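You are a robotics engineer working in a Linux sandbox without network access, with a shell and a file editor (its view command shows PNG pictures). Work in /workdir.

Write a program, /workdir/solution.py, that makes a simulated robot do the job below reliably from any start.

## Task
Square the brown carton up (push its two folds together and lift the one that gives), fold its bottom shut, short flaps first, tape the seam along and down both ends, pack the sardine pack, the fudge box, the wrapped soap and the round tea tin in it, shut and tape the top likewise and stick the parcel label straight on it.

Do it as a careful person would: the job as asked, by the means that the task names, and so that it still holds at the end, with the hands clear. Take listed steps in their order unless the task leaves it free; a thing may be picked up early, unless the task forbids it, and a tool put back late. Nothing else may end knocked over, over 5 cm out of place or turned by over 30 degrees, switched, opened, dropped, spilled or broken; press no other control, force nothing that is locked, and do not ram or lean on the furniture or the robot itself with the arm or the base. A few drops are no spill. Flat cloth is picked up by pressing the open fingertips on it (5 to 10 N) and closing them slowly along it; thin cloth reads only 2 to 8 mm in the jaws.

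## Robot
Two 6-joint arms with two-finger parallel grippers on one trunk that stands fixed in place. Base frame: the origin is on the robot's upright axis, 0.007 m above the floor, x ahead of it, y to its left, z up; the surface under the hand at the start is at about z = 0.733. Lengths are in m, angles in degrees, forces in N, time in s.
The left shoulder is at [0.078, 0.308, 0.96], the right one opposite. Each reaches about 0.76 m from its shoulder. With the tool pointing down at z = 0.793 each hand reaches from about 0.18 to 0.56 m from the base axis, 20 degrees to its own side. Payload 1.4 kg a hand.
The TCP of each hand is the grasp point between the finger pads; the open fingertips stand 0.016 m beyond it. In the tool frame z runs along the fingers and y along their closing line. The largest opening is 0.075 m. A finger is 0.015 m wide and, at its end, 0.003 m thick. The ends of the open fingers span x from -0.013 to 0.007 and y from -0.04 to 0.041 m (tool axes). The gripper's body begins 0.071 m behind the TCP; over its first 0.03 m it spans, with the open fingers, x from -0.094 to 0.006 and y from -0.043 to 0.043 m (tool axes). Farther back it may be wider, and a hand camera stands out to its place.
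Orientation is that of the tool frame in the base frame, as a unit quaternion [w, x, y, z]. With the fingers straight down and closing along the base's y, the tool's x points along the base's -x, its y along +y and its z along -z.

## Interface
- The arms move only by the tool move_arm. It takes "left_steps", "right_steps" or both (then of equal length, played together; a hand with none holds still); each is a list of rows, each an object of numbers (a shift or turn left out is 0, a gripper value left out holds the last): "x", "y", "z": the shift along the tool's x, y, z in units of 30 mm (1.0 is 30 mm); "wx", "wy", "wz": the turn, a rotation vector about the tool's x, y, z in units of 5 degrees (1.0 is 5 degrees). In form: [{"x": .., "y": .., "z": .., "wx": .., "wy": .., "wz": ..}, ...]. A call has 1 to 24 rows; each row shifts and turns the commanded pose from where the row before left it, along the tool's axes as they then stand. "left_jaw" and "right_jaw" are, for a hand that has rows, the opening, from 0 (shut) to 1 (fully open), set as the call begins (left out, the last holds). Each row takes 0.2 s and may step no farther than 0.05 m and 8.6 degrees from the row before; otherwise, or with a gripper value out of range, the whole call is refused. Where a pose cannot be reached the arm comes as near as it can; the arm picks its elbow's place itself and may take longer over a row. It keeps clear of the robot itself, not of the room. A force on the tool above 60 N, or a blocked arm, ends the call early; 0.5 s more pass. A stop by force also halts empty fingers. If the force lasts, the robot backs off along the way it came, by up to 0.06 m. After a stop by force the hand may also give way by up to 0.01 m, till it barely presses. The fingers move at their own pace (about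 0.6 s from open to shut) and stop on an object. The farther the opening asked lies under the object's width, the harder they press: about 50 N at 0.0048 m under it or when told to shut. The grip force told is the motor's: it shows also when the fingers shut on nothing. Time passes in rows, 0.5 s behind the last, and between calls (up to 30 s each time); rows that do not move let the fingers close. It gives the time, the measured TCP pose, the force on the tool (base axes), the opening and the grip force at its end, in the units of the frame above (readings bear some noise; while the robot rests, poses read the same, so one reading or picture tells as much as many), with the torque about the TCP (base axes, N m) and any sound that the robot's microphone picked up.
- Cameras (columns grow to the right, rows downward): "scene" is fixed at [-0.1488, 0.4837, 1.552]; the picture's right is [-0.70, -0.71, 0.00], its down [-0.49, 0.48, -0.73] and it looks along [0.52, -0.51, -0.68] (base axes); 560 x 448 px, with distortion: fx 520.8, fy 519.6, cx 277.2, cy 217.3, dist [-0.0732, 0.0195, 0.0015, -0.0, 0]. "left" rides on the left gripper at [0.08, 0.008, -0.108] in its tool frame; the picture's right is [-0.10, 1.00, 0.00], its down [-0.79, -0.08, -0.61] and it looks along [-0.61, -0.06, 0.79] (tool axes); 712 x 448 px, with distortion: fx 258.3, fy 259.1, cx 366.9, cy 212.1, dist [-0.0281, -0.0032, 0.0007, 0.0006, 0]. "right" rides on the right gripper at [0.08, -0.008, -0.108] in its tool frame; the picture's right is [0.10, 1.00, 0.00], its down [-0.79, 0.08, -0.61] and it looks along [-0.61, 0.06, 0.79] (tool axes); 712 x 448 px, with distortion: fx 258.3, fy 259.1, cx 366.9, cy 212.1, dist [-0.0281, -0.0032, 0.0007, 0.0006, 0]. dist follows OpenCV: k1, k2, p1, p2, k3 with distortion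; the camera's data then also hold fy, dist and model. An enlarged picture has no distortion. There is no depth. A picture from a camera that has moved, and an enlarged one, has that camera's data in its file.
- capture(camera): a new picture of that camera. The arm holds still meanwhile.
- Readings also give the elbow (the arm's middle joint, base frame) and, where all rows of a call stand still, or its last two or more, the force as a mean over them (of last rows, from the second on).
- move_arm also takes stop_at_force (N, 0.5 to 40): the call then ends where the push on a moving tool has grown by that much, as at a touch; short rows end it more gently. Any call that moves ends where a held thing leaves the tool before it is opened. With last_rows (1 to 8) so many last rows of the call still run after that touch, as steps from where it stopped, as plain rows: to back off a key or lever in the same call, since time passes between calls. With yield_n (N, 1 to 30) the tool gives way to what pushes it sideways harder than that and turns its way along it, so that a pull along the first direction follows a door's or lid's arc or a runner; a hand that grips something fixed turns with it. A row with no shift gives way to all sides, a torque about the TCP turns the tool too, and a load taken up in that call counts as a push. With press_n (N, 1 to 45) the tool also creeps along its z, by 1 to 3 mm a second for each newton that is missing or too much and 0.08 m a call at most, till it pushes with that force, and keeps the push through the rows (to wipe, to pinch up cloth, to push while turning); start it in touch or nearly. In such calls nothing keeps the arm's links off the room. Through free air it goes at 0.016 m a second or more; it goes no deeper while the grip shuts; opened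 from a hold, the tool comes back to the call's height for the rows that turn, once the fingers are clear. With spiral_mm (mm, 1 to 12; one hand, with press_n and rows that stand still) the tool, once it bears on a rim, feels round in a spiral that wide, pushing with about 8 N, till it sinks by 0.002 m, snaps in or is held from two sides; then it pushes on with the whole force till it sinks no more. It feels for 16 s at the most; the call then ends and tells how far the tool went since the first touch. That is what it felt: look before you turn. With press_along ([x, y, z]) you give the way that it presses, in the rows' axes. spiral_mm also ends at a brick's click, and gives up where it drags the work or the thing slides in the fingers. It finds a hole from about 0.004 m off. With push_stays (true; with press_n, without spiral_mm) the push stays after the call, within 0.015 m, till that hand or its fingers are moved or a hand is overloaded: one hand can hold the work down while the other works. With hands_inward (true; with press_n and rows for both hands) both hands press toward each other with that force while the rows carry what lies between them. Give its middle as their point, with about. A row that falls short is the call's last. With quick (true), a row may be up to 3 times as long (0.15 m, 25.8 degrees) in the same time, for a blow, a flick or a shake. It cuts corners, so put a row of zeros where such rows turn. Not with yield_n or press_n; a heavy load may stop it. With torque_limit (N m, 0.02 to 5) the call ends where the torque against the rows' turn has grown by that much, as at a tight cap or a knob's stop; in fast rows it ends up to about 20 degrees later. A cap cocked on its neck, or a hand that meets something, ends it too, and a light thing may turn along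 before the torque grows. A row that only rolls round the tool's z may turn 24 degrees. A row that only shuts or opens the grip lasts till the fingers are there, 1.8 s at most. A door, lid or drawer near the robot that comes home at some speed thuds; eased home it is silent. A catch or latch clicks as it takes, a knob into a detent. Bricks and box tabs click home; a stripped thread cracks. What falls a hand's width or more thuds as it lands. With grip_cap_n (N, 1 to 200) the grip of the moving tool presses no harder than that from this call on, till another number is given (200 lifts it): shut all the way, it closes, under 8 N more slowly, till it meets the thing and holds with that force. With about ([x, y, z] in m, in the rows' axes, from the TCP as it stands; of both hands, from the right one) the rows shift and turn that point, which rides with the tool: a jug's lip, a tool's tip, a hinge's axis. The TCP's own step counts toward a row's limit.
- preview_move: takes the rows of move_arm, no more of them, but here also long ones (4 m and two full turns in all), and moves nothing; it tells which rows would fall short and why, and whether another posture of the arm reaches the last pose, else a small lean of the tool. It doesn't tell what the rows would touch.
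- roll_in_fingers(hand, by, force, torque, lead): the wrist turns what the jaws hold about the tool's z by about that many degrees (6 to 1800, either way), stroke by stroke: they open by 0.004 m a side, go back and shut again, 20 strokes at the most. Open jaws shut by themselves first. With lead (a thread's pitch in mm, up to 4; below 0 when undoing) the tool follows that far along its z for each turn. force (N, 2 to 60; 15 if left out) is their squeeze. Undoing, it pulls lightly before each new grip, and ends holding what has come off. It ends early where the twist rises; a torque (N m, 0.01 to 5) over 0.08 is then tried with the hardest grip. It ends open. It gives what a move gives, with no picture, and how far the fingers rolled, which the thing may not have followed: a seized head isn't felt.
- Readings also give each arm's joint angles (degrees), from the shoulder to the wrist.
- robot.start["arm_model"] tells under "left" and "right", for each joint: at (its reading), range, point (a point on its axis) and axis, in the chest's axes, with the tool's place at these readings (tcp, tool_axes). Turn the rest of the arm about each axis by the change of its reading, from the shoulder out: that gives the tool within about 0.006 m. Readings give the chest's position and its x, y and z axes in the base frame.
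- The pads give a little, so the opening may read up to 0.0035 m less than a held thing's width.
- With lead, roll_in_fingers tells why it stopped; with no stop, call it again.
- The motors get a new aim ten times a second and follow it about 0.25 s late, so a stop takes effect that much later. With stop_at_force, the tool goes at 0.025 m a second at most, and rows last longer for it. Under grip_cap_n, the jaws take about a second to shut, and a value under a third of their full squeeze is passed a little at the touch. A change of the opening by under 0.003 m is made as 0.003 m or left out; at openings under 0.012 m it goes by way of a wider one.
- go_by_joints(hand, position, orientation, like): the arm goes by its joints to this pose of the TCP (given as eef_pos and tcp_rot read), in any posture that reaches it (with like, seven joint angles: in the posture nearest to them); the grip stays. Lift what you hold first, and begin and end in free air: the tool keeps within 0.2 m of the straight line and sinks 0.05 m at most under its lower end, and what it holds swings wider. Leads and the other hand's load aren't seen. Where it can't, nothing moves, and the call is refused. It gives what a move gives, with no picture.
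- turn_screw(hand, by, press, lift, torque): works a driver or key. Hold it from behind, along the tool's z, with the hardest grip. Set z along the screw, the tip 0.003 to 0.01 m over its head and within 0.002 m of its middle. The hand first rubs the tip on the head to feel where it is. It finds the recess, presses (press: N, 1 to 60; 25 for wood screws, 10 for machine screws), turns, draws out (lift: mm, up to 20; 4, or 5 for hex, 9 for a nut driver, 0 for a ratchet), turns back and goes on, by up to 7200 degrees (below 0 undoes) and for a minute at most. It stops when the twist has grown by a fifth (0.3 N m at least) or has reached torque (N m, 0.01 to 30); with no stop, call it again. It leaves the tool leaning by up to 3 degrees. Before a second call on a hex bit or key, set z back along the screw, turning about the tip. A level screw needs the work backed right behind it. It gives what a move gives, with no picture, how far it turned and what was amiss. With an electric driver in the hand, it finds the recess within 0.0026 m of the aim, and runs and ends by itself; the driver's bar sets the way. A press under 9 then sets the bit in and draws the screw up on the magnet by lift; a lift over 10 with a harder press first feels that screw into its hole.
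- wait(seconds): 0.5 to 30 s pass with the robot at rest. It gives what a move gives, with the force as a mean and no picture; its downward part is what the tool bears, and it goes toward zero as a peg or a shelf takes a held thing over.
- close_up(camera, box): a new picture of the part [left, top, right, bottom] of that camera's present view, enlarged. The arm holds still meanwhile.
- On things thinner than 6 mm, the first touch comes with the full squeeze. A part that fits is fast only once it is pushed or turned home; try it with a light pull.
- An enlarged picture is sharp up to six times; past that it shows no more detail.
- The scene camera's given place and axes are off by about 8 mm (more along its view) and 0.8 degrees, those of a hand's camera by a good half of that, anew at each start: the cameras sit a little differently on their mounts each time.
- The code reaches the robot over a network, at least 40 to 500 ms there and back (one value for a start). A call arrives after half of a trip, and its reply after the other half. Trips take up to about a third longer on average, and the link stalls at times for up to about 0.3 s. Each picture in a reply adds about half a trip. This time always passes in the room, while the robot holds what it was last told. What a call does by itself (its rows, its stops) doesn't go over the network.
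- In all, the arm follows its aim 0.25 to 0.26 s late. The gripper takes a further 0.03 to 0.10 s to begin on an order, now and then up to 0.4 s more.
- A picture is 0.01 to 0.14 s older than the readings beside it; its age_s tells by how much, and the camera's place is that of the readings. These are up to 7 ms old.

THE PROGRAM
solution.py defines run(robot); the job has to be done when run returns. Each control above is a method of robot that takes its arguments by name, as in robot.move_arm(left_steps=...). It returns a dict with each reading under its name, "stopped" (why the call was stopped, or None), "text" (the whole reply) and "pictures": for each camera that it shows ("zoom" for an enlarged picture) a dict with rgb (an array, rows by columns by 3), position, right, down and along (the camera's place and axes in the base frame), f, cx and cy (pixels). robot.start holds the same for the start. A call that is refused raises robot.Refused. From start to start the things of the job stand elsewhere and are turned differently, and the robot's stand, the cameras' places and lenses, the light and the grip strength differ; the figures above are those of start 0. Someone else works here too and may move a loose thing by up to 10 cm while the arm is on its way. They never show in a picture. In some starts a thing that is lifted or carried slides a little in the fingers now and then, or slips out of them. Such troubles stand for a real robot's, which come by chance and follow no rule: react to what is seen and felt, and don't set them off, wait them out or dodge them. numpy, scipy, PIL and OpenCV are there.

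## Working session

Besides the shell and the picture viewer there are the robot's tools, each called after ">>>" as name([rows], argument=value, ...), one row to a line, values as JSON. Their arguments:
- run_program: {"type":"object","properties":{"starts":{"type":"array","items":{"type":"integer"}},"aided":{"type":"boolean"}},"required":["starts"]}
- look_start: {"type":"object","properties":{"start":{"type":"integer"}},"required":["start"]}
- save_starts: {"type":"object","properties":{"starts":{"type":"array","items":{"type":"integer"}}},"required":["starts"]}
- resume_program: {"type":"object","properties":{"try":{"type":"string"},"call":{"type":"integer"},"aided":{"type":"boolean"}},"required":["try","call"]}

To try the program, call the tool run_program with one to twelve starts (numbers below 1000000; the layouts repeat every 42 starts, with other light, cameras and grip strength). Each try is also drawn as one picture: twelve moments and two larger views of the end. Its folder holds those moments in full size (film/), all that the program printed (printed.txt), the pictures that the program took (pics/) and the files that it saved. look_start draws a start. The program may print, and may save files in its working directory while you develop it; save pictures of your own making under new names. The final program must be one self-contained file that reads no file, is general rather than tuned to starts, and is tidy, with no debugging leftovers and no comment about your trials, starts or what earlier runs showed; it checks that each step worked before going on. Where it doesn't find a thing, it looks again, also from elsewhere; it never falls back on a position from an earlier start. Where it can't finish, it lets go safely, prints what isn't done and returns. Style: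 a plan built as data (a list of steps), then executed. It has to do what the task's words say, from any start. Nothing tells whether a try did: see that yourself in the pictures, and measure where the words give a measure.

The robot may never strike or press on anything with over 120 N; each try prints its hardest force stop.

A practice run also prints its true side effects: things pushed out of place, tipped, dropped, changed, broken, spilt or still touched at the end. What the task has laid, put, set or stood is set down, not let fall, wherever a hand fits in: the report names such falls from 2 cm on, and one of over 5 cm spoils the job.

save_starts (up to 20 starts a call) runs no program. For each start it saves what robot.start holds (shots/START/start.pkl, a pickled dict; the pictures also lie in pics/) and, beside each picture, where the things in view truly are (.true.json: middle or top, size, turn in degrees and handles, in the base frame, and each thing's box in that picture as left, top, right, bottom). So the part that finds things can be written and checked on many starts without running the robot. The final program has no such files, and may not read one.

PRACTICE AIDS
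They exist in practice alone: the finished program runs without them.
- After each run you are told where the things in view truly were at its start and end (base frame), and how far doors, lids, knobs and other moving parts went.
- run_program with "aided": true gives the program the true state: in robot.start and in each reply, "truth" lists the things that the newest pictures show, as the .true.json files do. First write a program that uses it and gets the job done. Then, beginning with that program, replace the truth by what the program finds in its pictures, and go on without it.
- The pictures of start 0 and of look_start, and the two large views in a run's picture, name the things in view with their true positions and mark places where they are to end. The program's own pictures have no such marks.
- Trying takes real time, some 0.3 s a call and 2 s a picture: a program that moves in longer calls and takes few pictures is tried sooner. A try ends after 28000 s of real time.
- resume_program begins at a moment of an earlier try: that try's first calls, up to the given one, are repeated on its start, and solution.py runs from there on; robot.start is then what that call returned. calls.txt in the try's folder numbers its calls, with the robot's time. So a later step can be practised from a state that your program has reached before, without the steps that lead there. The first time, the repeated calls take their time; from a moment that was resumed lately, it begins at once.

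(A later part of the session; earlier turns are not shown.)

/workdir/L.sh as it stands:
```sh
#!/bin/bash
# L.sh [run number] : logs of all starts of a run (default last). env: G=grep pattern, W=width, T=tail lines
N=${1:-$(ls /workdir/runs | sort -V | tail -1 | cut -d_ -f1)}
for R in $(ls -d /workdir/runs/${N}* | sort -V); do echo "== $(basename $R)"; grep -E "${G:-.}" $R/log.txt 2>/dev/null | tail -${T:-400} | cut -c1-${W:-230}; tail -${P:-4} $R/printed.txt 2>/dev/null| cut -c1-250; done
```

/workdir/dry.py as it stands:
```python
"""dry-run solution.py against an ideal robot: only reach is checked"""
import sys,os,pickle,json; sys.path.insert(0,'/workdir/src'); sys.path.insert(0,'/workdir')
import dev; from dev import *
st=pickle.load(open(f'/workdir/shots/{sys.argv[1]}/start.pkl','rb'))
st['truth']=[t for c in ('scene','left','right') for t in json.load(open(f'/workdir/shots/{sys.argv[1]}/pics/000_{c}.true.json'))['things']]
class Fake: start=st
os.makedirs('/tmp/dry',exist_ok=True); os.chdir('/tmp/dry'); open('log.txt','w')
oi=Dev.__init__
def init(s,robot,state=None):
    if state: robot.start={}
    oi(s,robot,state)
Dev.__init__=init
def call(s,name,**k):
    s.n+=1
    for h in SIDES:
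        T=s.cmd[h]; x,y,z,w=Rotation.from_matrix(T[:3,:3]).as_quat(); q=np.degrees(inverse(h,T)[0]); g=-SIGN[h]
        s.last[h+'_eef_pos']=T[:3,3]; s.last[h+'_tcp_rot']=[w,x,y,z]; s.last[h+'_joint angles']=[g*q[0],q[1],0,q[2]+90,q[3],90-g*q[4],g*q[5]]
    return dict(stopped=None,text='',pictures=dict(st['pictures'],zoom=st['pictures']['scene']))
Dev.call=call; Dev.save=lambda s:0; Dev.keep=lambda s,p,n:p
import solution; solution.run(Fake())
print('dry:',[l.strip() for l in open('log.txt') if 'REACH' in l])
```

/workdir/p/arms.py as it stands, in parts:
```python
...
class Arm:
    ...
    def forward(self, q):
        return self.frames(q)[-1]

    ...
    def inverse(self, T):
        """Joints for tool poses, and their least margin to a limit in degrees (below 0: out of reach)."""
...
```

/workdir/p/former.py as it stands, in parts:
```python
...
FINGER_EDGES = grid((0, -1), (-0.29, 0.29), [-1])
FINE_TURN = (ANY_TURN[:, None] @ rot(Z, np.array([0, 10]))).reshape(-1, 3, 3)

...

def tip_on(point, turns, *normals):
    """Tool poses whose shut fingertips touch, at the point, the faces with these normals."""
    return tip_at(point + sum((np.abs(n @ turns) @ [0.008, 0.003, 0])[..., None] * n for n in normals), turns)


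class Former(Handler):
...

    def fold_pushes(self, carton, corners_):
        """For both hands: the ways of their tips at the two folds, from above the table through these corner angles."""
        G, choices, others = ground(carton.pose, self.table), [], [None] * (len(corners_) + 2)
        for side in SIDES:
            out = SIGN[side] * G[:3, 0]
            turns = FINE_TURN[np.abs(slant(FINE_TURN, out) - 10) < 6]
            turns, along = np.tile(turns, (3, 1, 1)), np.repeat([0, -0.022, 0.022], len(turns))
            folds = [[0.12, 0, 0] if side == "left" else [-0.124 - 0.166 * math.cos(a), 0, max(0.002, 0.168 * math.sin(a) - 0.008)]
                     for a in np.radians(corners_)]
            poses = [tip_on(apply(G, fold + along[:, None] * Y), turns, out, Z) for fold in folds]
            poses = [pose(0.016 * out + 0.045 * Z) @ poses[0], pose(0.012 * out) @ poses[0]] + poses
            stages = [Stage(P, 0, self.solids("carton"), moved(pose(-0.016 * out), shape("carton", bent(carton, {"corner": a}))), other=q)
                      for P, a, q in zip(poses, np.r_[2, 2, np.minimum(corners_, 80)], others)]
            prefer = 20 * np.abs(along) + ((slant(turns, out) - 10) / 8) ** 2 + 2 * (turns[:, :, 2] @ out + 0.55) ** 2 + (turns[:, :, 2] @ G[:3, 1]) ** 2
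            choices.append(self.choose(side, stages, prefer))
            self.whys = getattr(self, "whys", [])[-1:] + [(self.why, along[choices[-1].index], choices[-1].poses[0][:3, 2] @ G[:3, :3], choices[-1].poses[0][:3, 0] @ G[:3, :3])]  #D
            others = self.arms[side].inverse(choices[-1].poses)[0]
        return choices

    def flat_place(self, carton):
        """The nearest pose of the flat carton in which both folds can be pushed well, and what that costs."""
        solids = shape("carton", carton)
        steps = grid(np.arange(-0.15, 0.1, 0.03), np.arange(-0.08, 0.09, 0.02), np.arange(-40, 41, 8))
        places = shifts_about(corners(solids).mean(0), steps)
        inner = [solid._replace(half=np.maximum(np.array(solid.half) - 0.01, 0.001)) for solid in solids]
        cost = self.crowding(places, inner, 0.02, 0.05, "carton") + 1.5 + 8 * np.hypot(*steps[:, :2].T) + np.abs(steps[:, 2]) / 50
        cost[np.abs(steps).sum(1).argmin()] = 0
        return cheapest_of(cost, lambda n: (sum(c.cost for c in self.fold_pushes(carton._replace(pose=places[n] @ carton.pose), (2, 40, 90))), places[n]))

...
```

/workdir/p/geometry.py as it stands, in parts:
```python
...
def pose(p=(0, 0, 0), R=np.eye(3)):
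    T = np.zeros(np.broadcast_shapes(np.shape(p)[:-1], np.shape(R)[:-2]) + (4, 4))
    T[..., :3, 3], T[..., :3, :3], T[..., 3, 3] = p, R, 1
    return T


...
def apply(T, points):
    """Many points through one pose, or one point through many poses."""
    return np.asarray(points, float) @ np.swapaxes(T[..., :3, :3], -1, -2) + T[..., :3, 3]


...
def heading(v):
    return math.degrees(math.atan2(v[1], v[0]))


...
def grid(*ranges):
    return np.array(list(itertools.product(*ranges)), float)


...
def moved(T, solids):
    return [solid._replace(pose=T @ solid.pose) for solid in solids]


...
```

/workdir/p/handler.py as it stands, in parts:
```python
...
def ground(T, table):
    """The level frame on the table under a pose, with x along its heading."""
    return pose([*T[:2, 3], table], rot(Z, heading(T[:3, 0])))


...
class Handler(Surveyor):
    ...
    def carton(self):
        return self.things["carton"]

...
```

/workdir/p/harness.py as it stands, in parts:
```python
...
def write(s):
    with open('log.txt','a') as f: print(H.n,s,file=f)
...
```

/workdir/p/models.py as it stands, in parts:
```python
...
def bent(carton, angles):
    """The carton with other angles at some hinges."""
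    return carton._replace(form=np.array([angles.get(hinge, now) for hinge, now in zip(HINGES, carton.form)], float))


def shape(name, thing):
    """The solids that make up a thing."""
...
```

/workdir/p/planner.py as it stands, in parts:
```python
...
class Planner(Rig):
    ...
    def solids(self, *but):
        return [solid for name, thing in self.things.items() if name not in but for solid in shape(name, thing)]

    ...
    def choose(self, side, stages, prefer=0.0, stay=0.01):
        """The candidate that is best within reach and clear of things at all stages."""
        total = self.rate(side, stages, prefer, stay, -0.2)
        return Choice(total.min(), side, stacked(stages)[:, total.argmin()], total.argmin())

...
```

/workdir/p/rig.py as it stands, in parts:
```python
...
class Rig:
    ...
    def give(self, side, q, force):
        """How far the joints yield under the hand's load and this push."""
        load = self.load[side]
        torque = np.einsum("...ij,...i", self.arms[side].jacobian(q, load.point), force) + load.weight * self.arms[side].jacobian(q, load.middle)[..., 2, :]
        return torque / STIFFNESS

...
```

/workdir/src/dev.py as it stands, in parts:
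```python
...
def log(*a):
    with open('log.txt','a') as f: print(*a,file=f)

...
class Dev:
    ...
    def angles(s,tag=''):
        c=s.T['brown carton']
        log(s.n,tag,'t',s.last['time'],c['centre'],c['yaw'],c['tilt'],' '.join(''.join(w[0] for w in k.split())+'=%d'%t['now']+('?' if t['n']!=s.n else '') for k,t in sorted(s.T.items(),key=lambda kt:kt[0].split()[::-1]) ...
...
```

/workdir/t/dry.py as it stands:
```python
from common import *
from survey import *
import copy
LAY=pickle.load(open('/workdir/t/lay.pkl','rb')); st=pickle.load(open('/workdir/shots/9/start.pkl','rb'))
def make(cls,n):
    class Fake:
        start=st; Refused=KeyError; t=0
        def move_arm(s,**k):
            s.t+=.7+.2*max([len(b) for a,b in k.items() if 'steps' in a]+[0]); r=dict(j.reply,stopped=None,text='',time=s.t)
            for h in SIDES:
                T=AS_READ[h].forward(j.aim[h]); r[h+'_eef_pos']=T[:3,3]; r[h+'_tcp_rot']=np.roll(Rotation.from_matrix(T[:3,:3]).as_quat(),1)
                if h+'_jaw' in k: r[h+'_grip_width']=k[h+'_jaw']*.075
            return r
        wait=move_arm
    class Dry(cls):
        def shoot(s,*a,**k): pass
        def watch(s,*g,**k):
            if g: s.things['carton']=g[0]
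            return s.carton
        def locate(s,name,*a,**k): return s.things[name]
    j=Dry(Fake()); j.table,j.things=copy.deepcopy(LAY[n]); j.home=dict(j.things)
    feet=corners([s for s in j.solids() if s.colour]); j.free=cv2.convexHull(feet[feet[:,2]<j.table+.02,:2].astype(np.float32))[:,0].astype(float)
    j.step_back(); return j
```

>>> run_program(starts=[2,10,16], aided=true)

```text
start 2: the program ran to its end; ended at 121 s after 57 calls; force stops 0; side effects: gift carton is still touched; gift carton right is still touched; gift carton left is still touched; picture: runs/047_start2/film.png
truly, at the start (base frame, m): brown carton middle [0.299, -0.274, 0.742], turned -106.0 degrees; sardine pack middle [0.385, 0.076, 0.753], turned 143.0 degrees; brown carton inside top [0.256, -0.262, 0.829], turned -106.0 degrees; fudge box middle [0.291, -0.024, 0.759], turned -29.0 degrees; wrapped soap middle [0.435, -0.055, 0.754], turned -154.0 degrees; round tea tin middle [0.533, 0.146, 0.761], turned 78.0 degrees; parcel label middle [0.547, -0.093, 0.816], turned -105.0 degrees; brown carton front top flap middle [0.389, -0.3, 0.742], turned to 0.0 degrees (shut 90.0, open 0.0); brown carton left wall middle [0.309, -0.24, 0.749], turned to 2.0 degrees (shut 90.0, open 0.0); brown carton left top flap middle [0.395, -0.265, 0.749], turned to 0.0 degrees (shut 90.0, open 0.0); brown carton back wall middle [0.252, -0.437, 0.752], turned to 178.0 degrees (shut 90.0, open 0.0); brown carton back top flap middle [0.342, -0.463, 0.752], turned to 0.0 degrees (shut 90.0, open 0.0); brown carton front bottom flap middle [0.209, -0.248, 0.742], turned to 0.0 degrees (shut 90.0, open 0.0); brown carton left bottom flap middle [0.222, -0.215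, 0.749], turned to 0.0 degrees (shut 90.0, open 0.0); brown carton back bottom flap middle [0.161, -0.411, 0.752], turned to 0.0 degrees (shut 90.0, open 0.0); blue tape gun middle [0.307, -0.659, 0.77], turned -17.0 degrees
truly, at the end (base frame, m): brown carton middle [0.304, -0.263, 0.742], turned -106.0 degrees; sardine pack middle [0.385, 0.076, 0.753], turned 143.0 degrees; brown carton inside top [0.261, -0.25, 0.829], turned -106.0 degrees; fudge box middle [0.291, -0.024, 0.759], turned -29.0 degrees; wrapped soap middle [0.435, -0.055, 0.754], turned -154.0 degrees; round tea tin middle [0.533, 0.146, 0.761], turned 78.0 degrees; parcel label middle [0.547, -0.093, 0.816], turned -105.0 degrees; brown carton left wall middle [0.314, -0.229, 0.751], turned to 2.9 degrees (shut 90.0, open 0.0); brown carton left bottom flap middle [0.227, -0.204, 0.751], turned to 0.0 degrees (shut 90.0, open 0.0); brown carton back wall middle [0.256, -0.426, 0.755], turned to 177.1 degrees (shut 90.0, open 0.0); brown carton left top flap middle [0.4, -0.254, 0.751], turned to 0.0 degrees (shut 90.0, open 0.0); brown carton back bottom flap middle [0.166, -0.399, 0.755], turned to 0.0 degrees (shut 90.0, open 0.0); brown carton front bottom flap middle [0.214, -0.236, 0.743], turned to 0.0 degrees (shut 90.0, open 0.0); brown carton front top flap middle [0.394, -0.289, 0.742], turned to 0.0 degrees (shut 90.0, open 0.0); brown carton back top flap middle [0.346, -0.452, 0.755], turned to 0.0 degrees (shut 90.0, open 0.0); blue tape gun middle [0.307, -0.659, 0.77], turned -17.0 degrees
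truly, parts that move: brown carton front top flap turns from 90 (shut) to 0 (open) degrees: 0 at the start, 0 to 0 on the way, 0 at the end; brown carton left wall turns from 90 (shut) to 0 (open) degrees: 2 at the start, 2 to 2.9 on the way, 2.9 at the end; brown carton left top flap turns from 90 (shut) to 0 (open) degrees: 0 at the start, 0 to 0 on the way, 0 at the end; brown carton back wall turns from 90 (shut) to 0 (open) degrees: 178 at the start, 177.1 to 178 on the way, 177.1 at the end; brown carton back top flap turns from 90 (shut) to 0 (open) degrees: 0 at the start, 0 to 0 on the way, 0 at the end; brown carton front bottom flap turns from 90 (shut) to 0 (open) degrees: 0 at the start, 0 to 0 on the way, 0 at the end; brown carton left bottom flap turns from 90 (shut) to 0 (open) degrees: 0 at the start, 0 to 0 on the way, 0 at the end; brown carton back bottom flap turns from 90 (shut) to 0 (open) degrees: 0 at the start, 0 to 0 on the way, 0 at the end

start 10: the program ran to its end; ended at 156 s after 66 calls; force stops 1, the hardest at 96 N; side effects: gift carton back is still touched; gift carton left is still touched; picture: runs/047_start10/film.png
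truly, at the start (base frame, m): brown carton middle [0.467, -0.163, 0.742], turned -55.0 degrees; sardine pack middle [0.395, 0.126, 0.755], turned 79.0 degrees; brown carton inside top [0.43, -0.188, 0.829], turned -55.0 degrees; fudge box middle [0.271, 0.103, 0.758], turned 62.0 degrees; wrapped soap middle [0.321, 0.257, 0.755], turned 180.0 degrees; round tea tin middle [0.405, 0.012, 0.761], turned 96.0 degrees; parcel label middle [0.517, 0.122, 0.816], turned -54.0 degrees; brown carton left bottom flap middle [0.373, -0.186, 0.749], turned to 0.0 degrees (shut 90.0, open 0.0); brown carton front bottom flap middle [0.39, -0.217, 0.742], turned to 0.0 degrees (shut 90.0, open 0.0); brown carton left wall middle [0.447, -0.134, 0.749], turned to 2.0 degrees (shut 90.0, open 0.0); brown carton left top flap middle [0.52, -0.082, 0.749], turned to 0.0 degrees (shut 90.0, open 0.0); brown carton front top flap middle [0.544, -0.109, 0.742], turned to 0.0 degrees (shut 90.0, open 0.0); brown carton back bottom flap middle [0.488, -0.356, 0.752], turned to 0.0 degrees (shut 90.0, open 0.0); brown carton back wall middle [0.565, -0.302, 0.752], turned to 178.0 degrees (shut 90.0, open 0.0); brown carton right bottom flap middle [0.511, -0.382, 0.745], turned to -0.0 degrees (shut 90.0, open 0.0); brown carton back top flap middle [0.641, -0.248, 0.752], turned to 0.0 degrees (shut 90.0, open 0.0)
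truly, at the end (base frame, m): brown carton middle [0.448, -0.158, 0.742], turned -61.0 degrees; sardine pack middle [0.395, 0.126, 0.755], turned 79.0 degrees; brown carton inside top [0.409, -0.179, 0.829], turned -61.0 degrees; fudge box middle [0.271, 0.103, 0.758], turned 62.0 degrees; wrapped soap middle [0.321, 0.257, 0.755], turned 180.0 degrees; round tea tin middle [0.405, 0.012, 0.761], turned 96.0 degrees; parcel label middle [0.517, 0.122, 0.816], turned -54.0 degrees; brown carton back wall middle [0.53, -0.307, 0.752], turned to 178.0 degrees (shut 90.0, open 0.0); brown carton right wall middle [0.547, -0.338, 0.745], turned to 2.0 degrees (shut 90.0, open 0.0); brown carton left wall middle [0.431, -0.127, 0.749], turned to 2.0 degrees (shut 90.0, open 0.0); brown carton back bottom flap middle [0.448, -0.352, 0.752], turned to -0.0 degrees (shut 90.0, open 0.0); brown carton right bottom flap middle [0.468, -0.381, 0.745], turned to -0.0 degrees (shut 90.0, open 0.0); brown carton left top flap middle [0.51, -0.084, 0.749], turned to 0.0 degrees (shut 90.0, open 0.0); brown carton back top flap middle [0.612, -0.261, 0.752], turned to 0.0 degrees (shut 90.0, open 0.0); brown carton left bottom flap middle [0.352, -0.171, 0.749], turned to -0.2 degrees (shut 90.0, open 0.0); brown carton right top flap middle [0.625, -0.294, 0.745], turned to -0.0 degrees (shut 90.0, open 0.0)
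truly, parts that move: brown carton left bottom flap turns from 90 (shut) to 0 (open) degrees: 0 at the start, -0.2 to 0 on the way, -0.2 at the end; brown carton front bottom flap turns from 90 (shut) to 0 (open) degrees: 0 at the start, 0 to 0 on the way, 0 at the end; brown carton left wall turns from 90 (shut) to 0 (open) degrees: 2 at the start, 2 to 2 on the way, 2 at the end; brown carton left top flap turns from 90 (shut) to 0 (open) degrees: 0 at the start, 0 to 0 on the way, 0 at the end; brown carton front top flap turns from 90 (shut) to 0 (open) degrees: 0 at the start, 0 to 0 on the way, 0 at the end; brown carton back bottom flap turns from 90 (shut) to 0 (open) degrees: 0 at the start, 0 to 0 on the way, -0 at the end; brown carton back wall turns from 90 (shut) to 0 (open) degrees: 178 at the start, 178 to 178 on the way, 178 at the end; brown carton right bottom flap turns from 90 (shut) to 0 (open) degrees: -0 at the start, -0 to -0 on the way, -0 at the end

start 16: the program ran to its end; ended at 126 s after 73 calls; force stops 0; side effects: gift carton is still touched; picture: runs/047_start16/film.png
truly, at the start (base frame, m): brown carton middle [0.51, -0.19, 0.737], turned -122.0 degrees; sardine pack middle [0.457, 0.212, 0.749], turned 99.0 degrees; brown carton inside top [0.472, -0.166, 0.823], turned -122.0 degrees; fudge box middle [0.393, 0.086, 0.754], turned 1.0 degrees; wrapped soap middle [0.565, 0.269, 0.749], turned -67.0 degrees; round tea tin middle [0.524, 0.028, 0.754], turned 166.0 degrees; parcel label middle [0.653, 0.109, 0.81], turned -82.0 degrees; brown carton back bottom flap middle [0.341, -0.285, 0.746], turned to 0.0 degrees (shut 90.0, open 0.0); brown carton right bottom flap middle [0.325,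 -0.317, 0.74], turned to -0.0 degrees (shut 90.0, open 0.0); brown carton front bottom flap middle [0.43, -0.14, 0.737], turned to 0.0 degrees (shut 90.0, open 0.0); brown carton left bottom flap middle [0.451, -0.113, 0.744], turned to 0.0 degrees (shut 90.0, open 0.0); brown carton back wall middle [0.42, -0.334, 0.746], turned to 178.0 degrees (shut 90.0, open 0.0); brown carton left wall middle [0.528, -0.16, 0.744], turned to 2.0 degrees (shut 90.0, open 0.0); brown carton back top flap middle [0.5, -0.383, 0.746], turned to 0.0 degrees (shut 90.0, open 0.0); brown carton front top flap middle [0.589, -0.239, 0.737], turned to 0.0 degrees (shut 90.0, open 0.0); brown carton left top flap middle [0.605, -0.207, 0.744], turned to 0.0 degrees (shut 90.0, open 0.0)
truly, at the end (base frame, m): sardine pack middle [0.457, 0.212, 0.749], turned 99.0 degrees; brown carton inside top [0.445, -0.191, 0.823], turned -119.0 degrees; fudge box middle [0.393, 0.086, 0.754], turned 1.0 degrees; wrapped soap middle [0.565, 0.269, 0.749], turned -67.0 degrees; round tea tin middle [0.524, 0.028, 0.754], turned 166.0 degrees; parcel label middle [0.653, 0.109, 0.81], turned -82.0 degrees; brown carton left wall middle [0.501, -0.181, 0.744], turned to 2.0 degrees (shut 90.0, open 0.0); brown carton left bottom flap middle [0.422, -0.138, 0.744], turned to 0.0 degrees (shut 90.0, open 0.0); brown carton left top flap middle [0.58, -0.225, 0.744], turned to 0.0 degrees (shut 90.0, open 0.0); brown carton front bottom flap middle [0.402, -0.167, 0.737], turned to 0.1 degrees (shut 90.0, open 0.0); brown carton front top flap middle [0.567, -0.257, 0.737], turned to 0.0 degrees (shut 90.0, open 0.0); brown carton back wall middle [0.402, -0.361, 0.746], turned to 178.0 degrees (shut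 90.0, open 0.0); brown carton back bottom flap middle [0.32, -0.316, 0.746], turned to 0.0 degrees (shut 90.0, open 0.0); brown carton back top flap middle [0.485, -0.406, 0.746], turned to 0.0 degrees (shut 90.0, open 0.0); brown carton right bottom flap middle [0.307, -0.348, 0.74], turned to -0.0 degrees (shut 90.0, open 0.0); label feeder middle [0.679, 0.113, 0.772], turned -82.0 degrees
truly, parts that move: brown carton back bottom flap turns from 90 (shut) to 0 (open) degrees: 0 at the start, 0 to 0 on the way, 0 at the end; brown carton right bottom flap turns from 90 (shut) to 0 (open) degrees: -0 at the start, -0 to -0 on the way, -0 at the end; brown carton front bottom flap turns from 90 (shut) to 0 (open) degrees: 0 at the start, 0 to 0.1 on the way, 0.1 at the end; brown carton left bottom flap turns from 90 (shut) to 0 (open) degrees: 0 at the start, 0 to 0 on the way, 0 at the end; brown carton back wall turns from 90 (shut) to 0 (open) degrees: 178 at the start, 178 to 178 on the way, 178 at the end; brown carton left wall turns from 90 (shut) to 0 (open) degrees: 2 at the start, 2 to 2 on the way, 2 at the end; brown carton back top flap turns from 90 (shut) to 0 (open) degrees: 0 at the start, 0 to 0 on the way, 0 at the end; brown carton front top flap turns from 90 (shut) to 0 (open) degrees: 0 at the start, 0 to 0 on the way, 0 at the end
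```

```bash
cd /workdir; ./L.sh | grep -v "seen \(sard\|fudge\|wrap\|leaf\)"
```

```text
== 047_start2
0 begin 04:38:05
5   seen carton 0.81/0.81 297 [305 -268 97] yaw 74 roll 90 pitch 0 c 2 top [-0 -0 0 0] bot [0 -0 0 0] ERR [6 6 8] 0.2 [0 -0 -0 0 0 0 -0 0 0]
43 trim [-0 5 -4 5 2 -16 -3 3 13 -4 2 2 0 -1 -1 -0 -4 -0 2 6 1 41 3 -42 4 -7 -7 -2 4 0 0 1 1 -1 -12 1 3 2 -6 4 6 4] table 742 chi [1 6 0 0 3 9 9 2 4 4 9 3 6 1 3 1 1 3 2 3 0 1] 22
43   seen feeder 0.67/0.67 897 [546 -93 73] -15 ERR [-1 -0 -0] -0.4 []
43   seen tape gun 0.64/0.64 2305 [431 -748 27] -16 ERR [4 -1 -0] 1.1 []
43   seen tea tin 0.52/0.61 135 [532 147 20] 123 ERR [-1 1 1] 0 [-0.07]
43 STEP 1  | sim 79 wall 81 cpu 23
46   seen carton 0.82/0.82 287 [298 -275 89] yaw 74 roll 90 pitch 0 c 3 top [-1 -1 -0 1] bot [-0 -2 -0 1] ERR [-1 -1 2] 0.1 [1 -1 -1 -0 1 -0 -2 -0 1]
46    flat place 2.01 [0 0] 0
46 STEP 2  | sim 79 wall 92 cpu 23
49   seen carton 0.82/0.82 285 [298 -275 88] yaw 74 roll 90 pitch 0 c 3 top [-1 -1 0 1] bot [-0 -5 0 1] ERR [-1 -1 2] 0.1 [1 -1 -1 0 1 -0 -5 0 1]
49    folds (((left 0.11 margin 30 lack [0 0 0 0 0 0 0 0 0] q [-46 55 -19 33 -33 -18]) 0 [-0.617 0.019 -0.787] [0.244 0.955 -0.168]) ((right 1.78 margin 26 lack [0 0.4 0.1 0 0 0 0 0 0.5] q [-84 32 22 48 18 57]) 0.022 [0.293 -0.217
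57   call move_arm None (right hand out of reach, approached as far as the arm can: row 7 (row 7: the arm would meet the robot's body; short by 0.007 m and 2.0 degrees))
57 FAILED a pose was out of reach
== 047_start10
0 begin 04:38:05
6   seen carton 0.87/0.87 502 [469 -168 91] yaw 125 roll 90 pitch 0 c 2 top [0 0 0 0] bot [-0 -0 0 -0] ERR [2 -5 2] -0.3 [0 0 0 0 0 -0 -0 0 -0]
45 trim [-1 1 1 -16 7 -14 3 -3 -1 -0 9 6 -0 2 0 5 -11 -1 1 6 -3 47 -30 -53 -2 -1 3 7 6 3 1 -1 -0 -3 -9 1 -2 6 -18 2 -8 9] table 740 chi [1 1 0 0 1 3 2 4 1 1 2 1 2 2 3 1 2 3 2 1 0 2] 22
45   seen feeder 0.77/0.77 772 [519 121 74] 35 ERR [2 -1 -2] -0.6 []
45   seen tape gun 0.64/0.64 2352 [699 -623 28] 1 ERR [3 -2 -1] 0.3 []
45   seen tea tin 0.50/0.63 651 [407 12 22] 153 ERR [2 -0 1] 0 [-0.04]
45 STEP 1  | sim 83 wall 84 cpu 24
48   seen carton 0.87/0.87 506 [469 -164 89] yaw 125 roll 90 pitch 0 c 2 top [0 0 6 1] bot [-1 -0 1 -1] ERR [3 -1 0] -0.4 [0 0 0 6 1 -1 -0 1 -1]
48    flat place 5.28 [-39 11] -16
48    slide (left 0.06 margin 21 lack [0 0 0 0 0 0 0] q [-49 57 -29 52 -7 90])
48    slide (right 0.06 margin 20 lack [0 0 0 0 0 0 0] q [-5 53 -22 56 -2 95])
61   seen carton 0.85/0.85 476 [449 -159 90] yaw 118 roll 90 pitch 0 c 1 top [1 0 6 -1] bot [0 -0 6 -2] ERR [2 -1 0] -0.3 [-1 1 0 6 -1 0 -0 6 -2]
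61    flat place 5.81 [-49 -15] -8
61    slide (left 0.06 margin 28 lack [0 0 0 0 0 0 0] q [-50 53 -22 49 -7 89])
61    slide (right 0.04 margin 37 lack [0 0 0 0 0 0 0] q [-6 47 -13 51 -2 74])
66   call move_arm stopped in row 2 (right hand): the force on the tool passed its limit at 96 N (the readings are from after the stop); the commanded pose is now the measured one ()
66 FAILED stopped in row 2 (right hand): the force on the tool passed its limit at 96 N (the readings are from after the stop); the commanded pose is now the measured one
== 047_start16
0 begin 04:38:05
6   seen carton 0.84/0.84 484 [512 -189 86] yaw 59 roll 90 pitch 0 c 2 top [-0 0 0 0] bot [-0 -0 0 -0] ERR [2 1 2] 0.5 [0 -0 0 0 0 -0 -0 0 -0]
46 trim [6 9 -1 35 -46 -39 2 -3 -5 -12 6 3 -1 1 1 3 -8 4 0 8 -1 19 -6 32 6 2 -8 3 2 -0 0 -2 -1 9 -15 0 -5 -1 -2 1 3 14] table 734 chi [1 2 0 0 5 4 2 2 2 1 5 2 5 3 2 5 4 1 3 2 0 1] 22
46   seen feeder 0.66/0.66 1045 [654 109 75] 8 ERR [1 0 -1] 0.1 []
46   seen tape gun 0.63/0.63 2251 [572 -712 28] -8 ERR [4 -1 -1] 0.2 []
46   seen tea tin 0.59/0.72 584 [524 29 20] 151 ERR [0 1 1] -0 [-0.1]
46 STEP 1  | sim 79 wall 84 cpu 23
49   seen carton 0.85/0.85 507 [510 -189 89] yaw 59 roll 90 pitch 0 c 3 top [-1 -0 5 3] bot [-3 -1 3 1] ERR [0 0 -1] 0.4 [1 -1 -0 5 3 -3 -1 3 1]
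49    flat place 1.47 [0 0] 0
49 STEP 2  | sim 79 wall 95 cpu 23
52   seen carton 0.85/0.85 526 [510 -189 89] yaw 59 roll 90 pitch 0 c 2 top [-1 -0 8 2] bot [-3 -2 3 1] ERR [0 1 -1] 0.5 [-0 -1 -0 8 2 -3 -2 3 1]
52    folds (((left 1.04 margin 16 lack [0 0.3 0.3 0.3 0.3 0.3 0.3 0.3 0.3] q [-29 67 -35 16 -25 -17]) 0 [-0.39 -0.633 -0.669] [-0.295 0.774 -0.56]) ((right 0.54 margin 33 lack [0 0.3 0.3 0 0 0 0 0 0.3] q [-49 38 16 51 49 -74]) 0 
61     (2 (([84 12 6] [-7 -15 -16]) ([-195 36 72] [1 1 2]))) TRUE [488 -208 90] yaw 61 roll 90 pitch 0 c 2 top [0 0 -0 0] bot [0 0 -0 0]
63     (12 (([78 15 6] [-6 -13 -15]) ([-195 36 94] [-1 -1 0]))) TRUE [485 -212 90] yaw 61 roll 90 pitch 0 c 2 top [0 0 -0 0] bot [0 0 -0 0]
65     (25 (([84 13 7] [-1 -7 -12]) ([-214 33 106] [-0 -1 -1]))) TRUE [484 -212 90] yaw 61 roll 90 pitch 0 c 2 top [0 0 -0 0] bot [0 0 -0 0]
67     (40 (([87 12 6] [1 -4 -10]) ([-217 27 127] [1 2 -2]))) TRUE [484 -212 90] yaw 61 roll 90 pitch 0 c 2 top [0 0 -0 0] bot [0 0 -0 0]
69     (60 (([88 11 7] [3 -3 -10]) ([-184 18 155] [2 2 -2]))) TRUE [484 -212 90] yaw 61 roll 90 pitch 0 c 2 top [0 0 -0 0] bot [0 0 -0 0]
71     (75 (([91 11 6] [3 -3 -10]) ([-151 12 168] [2 2 -3]))) TRUE [484 -212 90] yaw 61 roll 90 pitch 0 c 2 top [0 0 -0 0] bot [0 0 -0 0]
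73     (90 (([91 11 6] [3 -3 -10]) ([-113 13 167] [2 2 -2]))) TRUE [484 -212 90] yaw 61 roll 90 pitch 0 c 2 top [0 0 -0 0] bot [0 0 -0 0]
73 STEP 3  | sim 126 wall 121 cpu 24
```

```bash
cd /workdir
for r in 007 008 009; do echo "# $r"; cut -c1-200 runs/${r}_start9/log.txt | grep -v "^[0-9]* *call" | head -24; done
```

```text
# 007
12 10 l tip [449.  28. 741.] dq [ 2.3 -2.6 -1.7  2.8  1.3 -0.3] felt [1.1 7.8 9. ] F [2.9, 6.6, 10.2] w 0.0
12 10 r tip [ 396. -373.  743.] dq [-1.  -1.7  0.4 -3.9 -5.7  0. ] felt [-0.7 -4.1 -2.9] F [-6.9, 1.0, 1.7] w 0.0
12  t 17.4 [0.431, -0.084, 0.743] -98.0 0 bbf=0? fbf=0? lbf=0 rbf=0 btf=0 ftf=0 ltf=0 rtf=0 bw=178 lw=2 rw=2
13 20 l tip [448.  25. 741.] dq [ 5.  -3.8 -1.7  5.5  5.6  1.3] felt [ 2.3 16.6 13.1] F [3.7, 14.6, 14.4] w 0.0
13 20 r tip [ 395. -370.  745.] dq [ -3.2  -2.1  -1.   -7.7 -12.4  -1.7] felt [ -1.8 -13.4  -2.8] F [-6.9, -8.3, 1.8] w 0.0
13  t 19.2 [0.43, -0.084, 0.743] -98.0 1 bbf=0? fbf=0? lbf=0 rbf=0 btf=0 ftf=0 ltf=0 rtf=0 bw=178 lw=2 rw=2
14 30 l tip [447.  22. 741.] dq [ 7.7 -4.9 -1.9  8.2  9.9  2.5] felt [ 3.6 25.4 17.1] F [9.8, 23.9, 18.4] w 0.0
14 30 r tip [ 395. -367.  746.] dq [ -5.4  -2.5  -2.2 -11.8 -19.3  -3.3] felt [ -2.6 -22.3  -3.3] F [-6.6, -17.7, 2.6] w 0.0
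14  t 21.1 [0.43, -0.084, 0.742] -98.0 0 bbf=0? fbf=0? lbf=0 rbf=0 btf=0 ftf=0 ltf=0 rtf=0 bw=176 lw=3 rw=3
15 40 l tip [447.  19. 742.] dq [10.4 -6.1 -1.9 10.9 14.3  3.7] felt [ 4.9 34.3 21. ] F [9.2, 31.9, 22.9] w 0.0
15 40 r tip [ 394. -364.  747.] dq [ -7.7  -3.   -3.  -15.8 -26.   -4.9] felt [ -3.7 -31.8  -3.5] F [-7.2, -26.7, 1.3] w 0.0
15  t 22.9 [0.43, -0.084, 0.742] -98.0 0 bbf=0? fbf=0? lbf=0 rbf=0 btf=0 ftf=0 ltf=0 rtf=0 bw=176 lw=3 rw=3
18 40 l tip [450.  17. 742.] dq [10.5 -6.  -1.9  9.8 13.7  4.1] felt [ 5.2 34.  20.8] F [-1.3, 1.5, 1.1] w 0.0
18 40 r tip [ 383. -332.  781.] dq [ 0.  -0.  -0.1  0.1  0.  -0.1] felt [-0.   0.   0.1] F [-2.6, 3.7, 0.9] w 0.0
18  t 25.6 [0.423, -0.094, 0.763] -100.0 10 bbf=0 fbf=0? lbf=0 rbf=0 btf=0 ftf=0? ltf=0 rtf=0 bw=170 lw=9 rw=9
19 40 l tip [451.  18. 743.] dq [10.7 -6.1 -2.   9.9 13.7  4.1] felt [ 5.2 34.6 21.4] F [0.0, 0.6, 0.0] w 0.0
19 40 r tip [ 398. -288.  820.] dq [-3.4 -0.3 -1.2 -7.1 -8.1 -0.5] felt [ -0.4 -14.   -4.1] F [0.6, -7.0, 0.8] w 0.0
19  t 29.0 [0.425, -0.095, 0.758] -99.0 8 bbf=0 fbf=0? lbf=0 rbf=0 btf=0 ftf=0? ltf=0 rtf=0 bw=150 lw=30 rw=30
20 40 l tip [451.  18. 743.] dq [10.7 -6.1 -2.  10.  13.7  4.1] felt [ 5.2 34.7 21.5] F [-0.4, 0.6, 0.4] w 0.0
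20 40 r tip [ 397. -285.  823.] dq [-3.3  0.8 -0.7 -7.8 -7.6 -0.2] felt [  0.1 -13.5  -5. ] F [5.2, -12.0, -2.5] w 0.0
20  t 30.4 [0.425, -0.094, 0.758] -99.0 8 bbf=0 fbf=0? lbf=0 rbf=0 btf=0 ftf=0? ltf=0 rtf=0 bw=149 lw=30 rw=30
22  t 30.4 [0.425, -0.094, 0.758] -99.0 8 bbf=0 fbf=0? lbf=0 rbf=0 btf=0 ftf=0? ltf=0 rtf=0 bw=149 lw=30 rw=30
# 008
10  l tip [450.  26. 742.] dq [ 4.4 -2.6 -1.6  5.3  7.1  1.9] felt [ 1.9 14.7  9. ] F [6.0, 13.6, 12.0] w 0.0
10  r tip [ 395. -368.  744.] dq [ -4.2  -2.4  -1.6 -10.6 -17.   -2.1] felt [ -2.1 -17.5  -4.5] F [-6.5, -13.5, 1.3] w 0.0
10  t 17.1 [0.429, -0.083, 0.743] -98.0 0 bbf=0? fbf=0 lbf=0 rbf=0 btf=0 ftf=0 ltf=0 rtf=0? bw=178 lw=2 rw=2
11 3 r tip [ 387. -362.  753.] dq [ -5.1   0.1  -2.3 -10.2 -19.9  -3.8] felt [ -4.5 -21.1  -5. ] F [0.0, -22.6, -3.5] w 0.0
11  t 18.4 [0.427, -0.079, 0.745] -99.0 2 bbf=0? fbf=0 lbf=0 rbf=0 btf=0 ftf=0 ltf=0 rtf=0? bw=178 lw=2 rw=2
12 6 r tip [ 384. -359.  760.] dq [ -4.6   0.6  -2.   -8.5 -18.3  -3.2] felt [ -4.9 -18.9  -4.7] F [-0.6, -21.2, -3.2] w 0.0
12  t 19.3 [0.427, -0.077, 0.748] -100.0 3 bbf=0? fbf=0 lbf=0 rbf=0 btf=0 ftf=0 ltf=0 rtf=0? bw=178 lw=2 rw=2
13 12 r tip [ 383. -358.  777.] dq [ -3.4   1.   -1.2  -5.2 -13.5  -2.1] felt [ -4.5 -13.8  -3.3] F [-0.9, -15.3, -3.2] w 0.0
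13  t 20.5 [0.427, -0.075, 0.753] -100.0 5 bbf=0? fbf=0 lbf=0 rbf=0 btf=0 ftf=0 ltf=0 rtf=0? bw=178 lw=2 rw=2
14 25 r tip [ 396. -347.  816.] dq [-1.8  1.3 -0.6 -2.7 -4.7 -1.1] felt [-1.1 -7.  -0.7] F [4.0, -9.5, -0.1] w 0.0
14  t 21.7 [0.43, -0.074, 0.767] -98.0 12 bbf=0 fbf=0? lbf=0 rbf=0 btf=0 ftf=0 ltf=0 rtf=0? bw=178 lw=2 rw=2
15 40 r tip [ 403. -329.  852.] dq [-0.9  1.5 -0.7 -1.7 -2.2 -1.2] felt [-0.1 -3.6 -0.7] F [6.7, -7.5, -3.0] w 0.0
15  t 23.1 [0.432, -0.071, 0.779] -98.0 18 bbf=0 fbf=0? lbf=0 rbf=0 btf=0 ftf=0 ltf=0 rtf=0? bw=178 lw=2 rw=2
16 60 r tip [ 407. -292.  891.] dq [-1.3  1.5 -1.4  0.6 -2.4 -1.6] felt [-1.2 -5.2  1.3] F [6.3, -9.2, -0.3] w 0.0
16  t 24.7 [0.433, -0.065, 0.795] -97.0 26 bbf=0 fbf=0? lbf=0 rbf=0 btf=0 ftf=0 ltf=0 rtf=0? bw=178 lw=2 rw=2
17 75 r tip [ 413. -272.  921.] dq [-4.2 -0.7 -2.2  3.1 -2.8 -2. ] felt [ -3.7 -16.9   9.6] F [2.6, -18.4, 7.7] w 0.0
17  t 26.2 [0.435, -0.06, 0.804] -97.0 31 bbf=0 fbf=0? lbf=0 rbf=0 btf=0 ftf=0 ltf=0 rtf=0? bw=178 lw=2 rw=2
18 90 r tip [ 422. -219.  935.] dq [-3.5 -0.6 -2.   3.9  1.3 -0.9] felt [ -3.4 -14.1   9.4] F [4.6, -15.7, 7.9] w 0.0
18  t 27.7 [0.438, -0.053, 0.815] -96.0 38 bbf=0 fbf=0? lbf=0 rbf=0 btf=0 ftf=0 ltf=0 rtf=0? bw=178 lw=2 rw=2
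20 85 r tip [ 419. -221.  935.] dq [-0.8 -0.8  0.   0.5  2.1  0.9] felt [ 0.  -3.   3.7] F [-3.2, -0.3, 1.8] w 0.0
20  t 29.1 [0.437, -0.053, 0.815] -97.0 38 bbf=0 fbf=0? lbf=0 rbf=0 btf=0 ftf=0? ltf=0 rtf=0 bw=178 lw=2 rw=2
21 75 r tip [ 414. -244.  922.] dq [ 0.4 -1.   1.  -1.4  0.8  0.8] felt [ 1.1  1.6 -0.6] F [-7.6, 5.2, -1.9] w 0.0
21  t 30.3 [0.436, -0.057, 0.81] -97.0 35 bbf=0 fbf=0? lbf=0 rbf=0 btf=0 ftf=0? ltf=0 rtf=0 bw=178 lw=2 rw=2
22 65 r tip [ 411. -272.  911.] dq [ 0.2 -1.2  1.4 -1.6  1.   1. ] felt [ 1.2  1.  -0.4] F [-8.3, 6.4, -0.8] w 0.0
# 009
10  l tip [450.  28. 742.] dq [ 2.7 -0.8  0.2  0.6 -0.6 -0.3] felt [2.  7.7 8.5] F [3.6, 6.3, 4.7] w 0.0
10  r tip [ 402. -375.  741.] dq [-1.3  0.8 -1.7 -0.2  0.7 -2.1] felt [ 0.4 -4.9  6.5] F [5.8, -7.0, 0.2] w 0.0
11 20 l tip [449.  28. 742.] dq [ 4.1 -1.8 -0.3  3.4  2.6  1.5] felt [ 2.2 13.  11.1] F [0.6, 13.2, 8.4] w 0.0
11  r tip [ 400. -367.  748.] dq [ -4.8   0.7  -1.9  -8.1 -15.7  -4.5] felt [ -1.5 -18.9  -0.2] F [3.1, -20.9, -3.9] w 0.0
11  t 18.4 [0.431, -0.082, 0.744] -98.0 1 bbf=0? fbf=0 lbf=0 rbf=0 btf=0 ftf=0 ltf=0 rtf=0? bw=178 lw=2 rw=2
12 28 l tip [448.  28. 742.] dq [ 5.5 -2.7 -0.8  5.4  4.8  2.4] felt [ 2.7 17.6 14.3] F [0.6, 17.1, 11.8] w 0.0
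12  r tip [ 397. -363.  750.] dq [ -6.5   0.3  -2.4 -10.4 -22.9  -6. ] felt [ -2.7 -26.3  -0.4] F [-0.1, -25.5, -2.8] w 0.0
12  t 19.8 [0.43, -0.081, 0.744] -98.0 1 bbf=0? fbf=0 lbf=0 rbf=0 btf=0 ftf=0 ltf=0 rtf=0? bw=178 lw=2 rw=2
13 34 l tip [448.  28. 742.] dq [ 6.5 -3.5 -0.9  6.7  6.5  2.9] felt [ 3.  20.9 16.4] F [7.0, 20.2, 14.9] w 0.0
13  r tip [ 396. -360.  751.] dq [ -7.7   0.   -2.8 -12.  -28.2  -7. ] felt [ -3.5 -31.4  -1. ] F [-1.4, -31.0, -2.4] w 0.0
13  t 21.1 [0.43, -0.08, 0.742] -98.0 0 bbf=0? fbf=0 lbf=0 rbf=0 btf=0 ftf=0 ltf=0 rtf=0? bw=175 lw=4 rw=4
14 40 l tip [450.  35. 742.] dq [-0.   0.   0.  -0.1 -0.1 -0. ] felt [-0.  -0.1 -0.1] F [0.6, 4.1, 2.4] w 0.0
14  r tip [ 394. -366.  752.] dq [-0.   0.1 -0.   0.   0.  -0.1] felt [-0.  -0.1  0.2] F [-1.4, -0.7, 1.0] w 0.0
14  t 22.4 [0.429, -0.079, 0.742] -98.0 0 bbf=0? fbf=0 lbf=0 rbf=0 btf=0 ftf=0 ltf=0 rtf=0? bw=174 lw=5 rw=5
15 46 l tip [451.  36. 742.] dq [ 0.   0.   0.1 -0.  -0.   0. ] felt [0.1 0.1 0. ] F [-0.6, 4.8, 2.9] w 0.0
15  r tip [ 388. -363.  763.] dq [-0.   0.  -0.  -0.   0.  -0.1] felt [ 0.  -0.1  0.1] F [-1.3, -2.7, 0.6] w 0.0
15  t 25.7 [0.428, -0.077, 0.745] -99.0 1 bbf=0? fbf=0 lbf=0 rbf=0 btf=0 ftf=0 ltf=0 rtf=0? bw=173 lw=6 rw=6
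16 12 r tip [ 389. -356.  771.] dq [ -4.9   0.6  -2.4  -5.8 -19.3  -4. ] felt [ -3.5 -20.4  -0.3] F [0.7, -24.2, -0.9] w 0.0
16  t 28.3 [0.428, -0.076, 0.742] -99.0 0 bbf=0? fbf=0 lbf=0 rbf=0 btf=0 ftf=0 ltf=0 rtf=0? bw=168 lw=12 rw=12
17 25 r tip [ 390. -348.  803.] dq [ -3.3   0.5  -0.4  -3.8 -11.6  -2.9] felt [ -2.4 -13.3  -0.4] F [-3.7, -13.7, -0.3] w 0.0
17  t 29.5 [0.428, -0.076, 0.742] -99.0 0 bbf=0? fbf=0 lbf=0 rbf=0 btf=0 ftf=0 ltf=0 rtf=0? bw=156 lw=23 rw=23
18 40 r tip [ 396. -319.  841.] dq [-1.5  0.9  0.4 -1.8 -4.8 -2.2] felt [-1.1 -6.  -0.9] F [-2.9, -5.5, -0.8] w 0.0
18  t 30.8 [0.428, -0.077, 0.743] -99.0 0 bbf=0? fbf=0 lbf=0 rbf=0 btf=0 ftf=0 ltf=0 rtf=0? bw=138 lw=41 rw=41
19 60 r tip [ 403. -273.  875.] dq [-0.7  1.4  0.8 -1.1 -1.3 -1.7] felt [-0.2 -2.5 -1. ] F [-1.3, -4.0, -3.3] w 0.0
```

```bash
cd /workdir
python3 - <<'E'
s=open('p/former.py').read()
a=s.index('FINE_TURN ='); b=s.index('def tip_on')
s=s[:a]+'''

def slant(turns, outward):
    """By how many degrees the shut fingers' foremost edge leans outward from upright."""
    edges = turns @ FINGER_EDGES.T
    return np.degrees(np.arctan2(outward @ edges, Z @ edges)).min(-1)


'''+s[b:]
a=s.index('    def fold_pushes'); b=s.index('    def flat_place')
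s=s[:a]+'''    def fold_pushes(self, carton, angles):
        """For both hands: the ways of their tips at the two folds, from above the table through these corner angles.

        The tips' edge lies level and bears on the crease itself, where a push opens the carton most easily."""
        G, choices, others = ground(carton.pose, self.table), [], [None] * (len(angles) + 2)
        skew, tilt, roll, along = grid(range(-75, 76, 10), range(15, 56, 5), (90, -90), (0, -0.018, 0.018, -0.033, 0.033)).T
        for side in SIDES:
            out = SIGN[side] * G[:3, 0]
            turns = rot(Z, heading(-out) + skew) @ rot(Y, 180 - tilt) @ rot(Z, roll)
            creases = [[-0.12 - 0.17 * math.cos(a), 0, 0.004 + 0.17 * math.sin(a)] if side == "right" else [0.12, 0, 0.0035] for a in np.radians(angles)]
            poses = [tip_on(apply(G, crease + along[:, None] * Y - 0.0015 * Z), turns, out) for crease in creases]
            poses = [pose(0.012 * out + 0.045 * Z) @ poses[0], pose(0.009 * out) @ poses[0]] + poses
            stages = [Stage(P, 0, self.solids("carton"), moved(pose(-0.012 * out), shape("carton", bent(carton, {"corner": a}))), other=q)
                      for P, a, q in zip(poses, [2, 2, *angles], others)]
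            Q = self.arms[side].inverse(poses[2])[0]
            stages.append(Stage(pose(0.02 * Z) @ self.arms[side].forward(Q + self.give(side, Q, -30 * out)), 0, ()))
            prefer = (along / 0.04) ** 2 + (skew / 60) ** 2 + ((tilt - 38) / (22 if side == "right" else 14)) ** 2 + np.maximum(0, 1 - slant(turns, out) / 8) ** 2
            choices.append(self.choose(side, stages, prefer))
            self.whys = getattr(self, "whys", [])[-1:] + [(self.why, np.array([skew, tilt, roll, along * 1000])[:, choices[-1].index])]  #D
            others = self.arms[side].inverse(choices[-1].poses)[0]
        return choices

'''+s[b:]
open('p/former.py','w').write(s)
E
cd t; python3 -c "
from dry import *
from former import *
for n in LAY:
    j=make(Former,n); j.fold_pushes(j.carton,(2,40,90)); log(n,j.whys)
"
```

```text
0 (((left 3.61 margin 38 lack [0 0.8 0.8 0.8 0.8 0] q [-38 48 -6 31 -19 -44]) [5 25 -90 0]) ((right 0.59 margin 14 lack [0 0 0 0 0 0] q [-48 48 -4 54 34 -14]) [-35 35 90 0]))
1 (((left 2.32 margin 40 lack [0 0.2 0.2 0.2 0.5 0] q [-40 53 -9 10 -20 -65]) [45 40 -90 33]) ((right 0.82 margin 28 lack [0 0 0 0 0 0] q [-74 32 26 35 40 -4]) [-45 40 90 18]))
2 (((left 0.1 margin 19 lack [0 0 0 0 0 0] q [-46 59 -25 40 -31 -29]) [-5 35 -90 0]) ((right 1.8 margin 6 lack [0 0.3 0.2 0 0 0.2] q [-69 38 9 56 22 -31]) [-25 25 90 0]))
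3 (((left 0.44 margin 13 lack [0.1 0.1 0.1 0.1 0.1 0] q [-65 35 29 -13 -8 100]) [5 40 90 0]) ((right 1.68 margin 22 lack [0 0 0 0 0 0] q [-62 45 2 39 40 7]) [-75 40 90 0]))
5 (((left 10.7 margin 5 lack [1.1 1.3 1.1 1.1 1.3 0] q [-32 75 -48 18 0 -90]) [75 45 -90 -33]) ((right 0.62 margin 17 lack [0 0 0 0 0 0] q [-39 60 -35 63 25 3]) [-25 25 90 0]))
6 (((left 1 margin 26 lack [0 0.1 0 0 0 0] q [-40 56 -20 26 -22 -54]) [25 35 -90 33]) ((right 0.62 margin 25 lack [0 0 0 0 0 0] q [-64 42 5 44 40 -2]) [-45 40 90 0]))
7 (((left 1.86 margin 17 lack [0.1 0.6 0.6 0.6 0.6 0] q [-43 63 -26 15 -13 -75]) [35 40 -90 18]) ((right 5.46 margin 7 lack [0 0.6 0.5 0 0 0] q [-49 67 -48 62 18 25]) [-65 20 90 -33]))
8 (((left 2.66 margin 44 lack [0 0.6 0.5 0.5 0.6 0] q [-44 36 13 18 -10 -67]) [25 25 -90 0]) ((right 1.64 margin 9 lack [0 0 0 0 0 0] q [-47 38 4 57 18 -29]) [-15 20 90 0]))
10 (((left 0.33 margin 25 lack [0 0.2 0.2 0.2 0.2 0] q [-52 33 33 -16 2 88]) [5 40 90 0]) ((right 22.1 margin -21 lack [0 0.6 0.6 0 0 0] q [-22 83 -76 73 28 20]) [-75 30 90 18]))
11 (((left 0.69 margin 43 lack [0 0.3 0.3 0.3 0.3 0] q [-20 44 9 9 -21 -56]) [25 35 -90 0]) ((right 1.76 margin 30 lack [0 0.3 0.1 0 0 0] q [-27 43 7 20 29 37]) [-65 35 90 18]))
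16 (((left 4.65 margin 22 lack [0.1 0.8 0.8 0.8 0.9 0] q [-27 64 -29 18 -19 -66]) [65 40 -90 18]) ((right 0.05 margin 21 lack [0 0 0 0 0 0] q [-47 39 15 44 39 -13]) [-5 40 90 0]))
18 (((left 1.59 margin 16 lack [0.2 0.5 0.3 0.3 0.3 0] q [-61 22 40 -1 -3 96]) [-5 30 90 -18]) ((right 11 margin 6 lack [0 1.2 1.2 0 0 0] q [-26 52 -23 55 14 22]) [-75 15 90 -18]))
9 (((left 1.01 margin 30 lack [0 0.2 0.3 0.3 0.3 0] q [-10 34 28 2 -31 -44]) [35 40 -90 18]) ((right 0.07 margin 21 lack [0 0 0 0 0 0] q [-24 40 12 47 39 -13]) [-5 40 90 0]))
```

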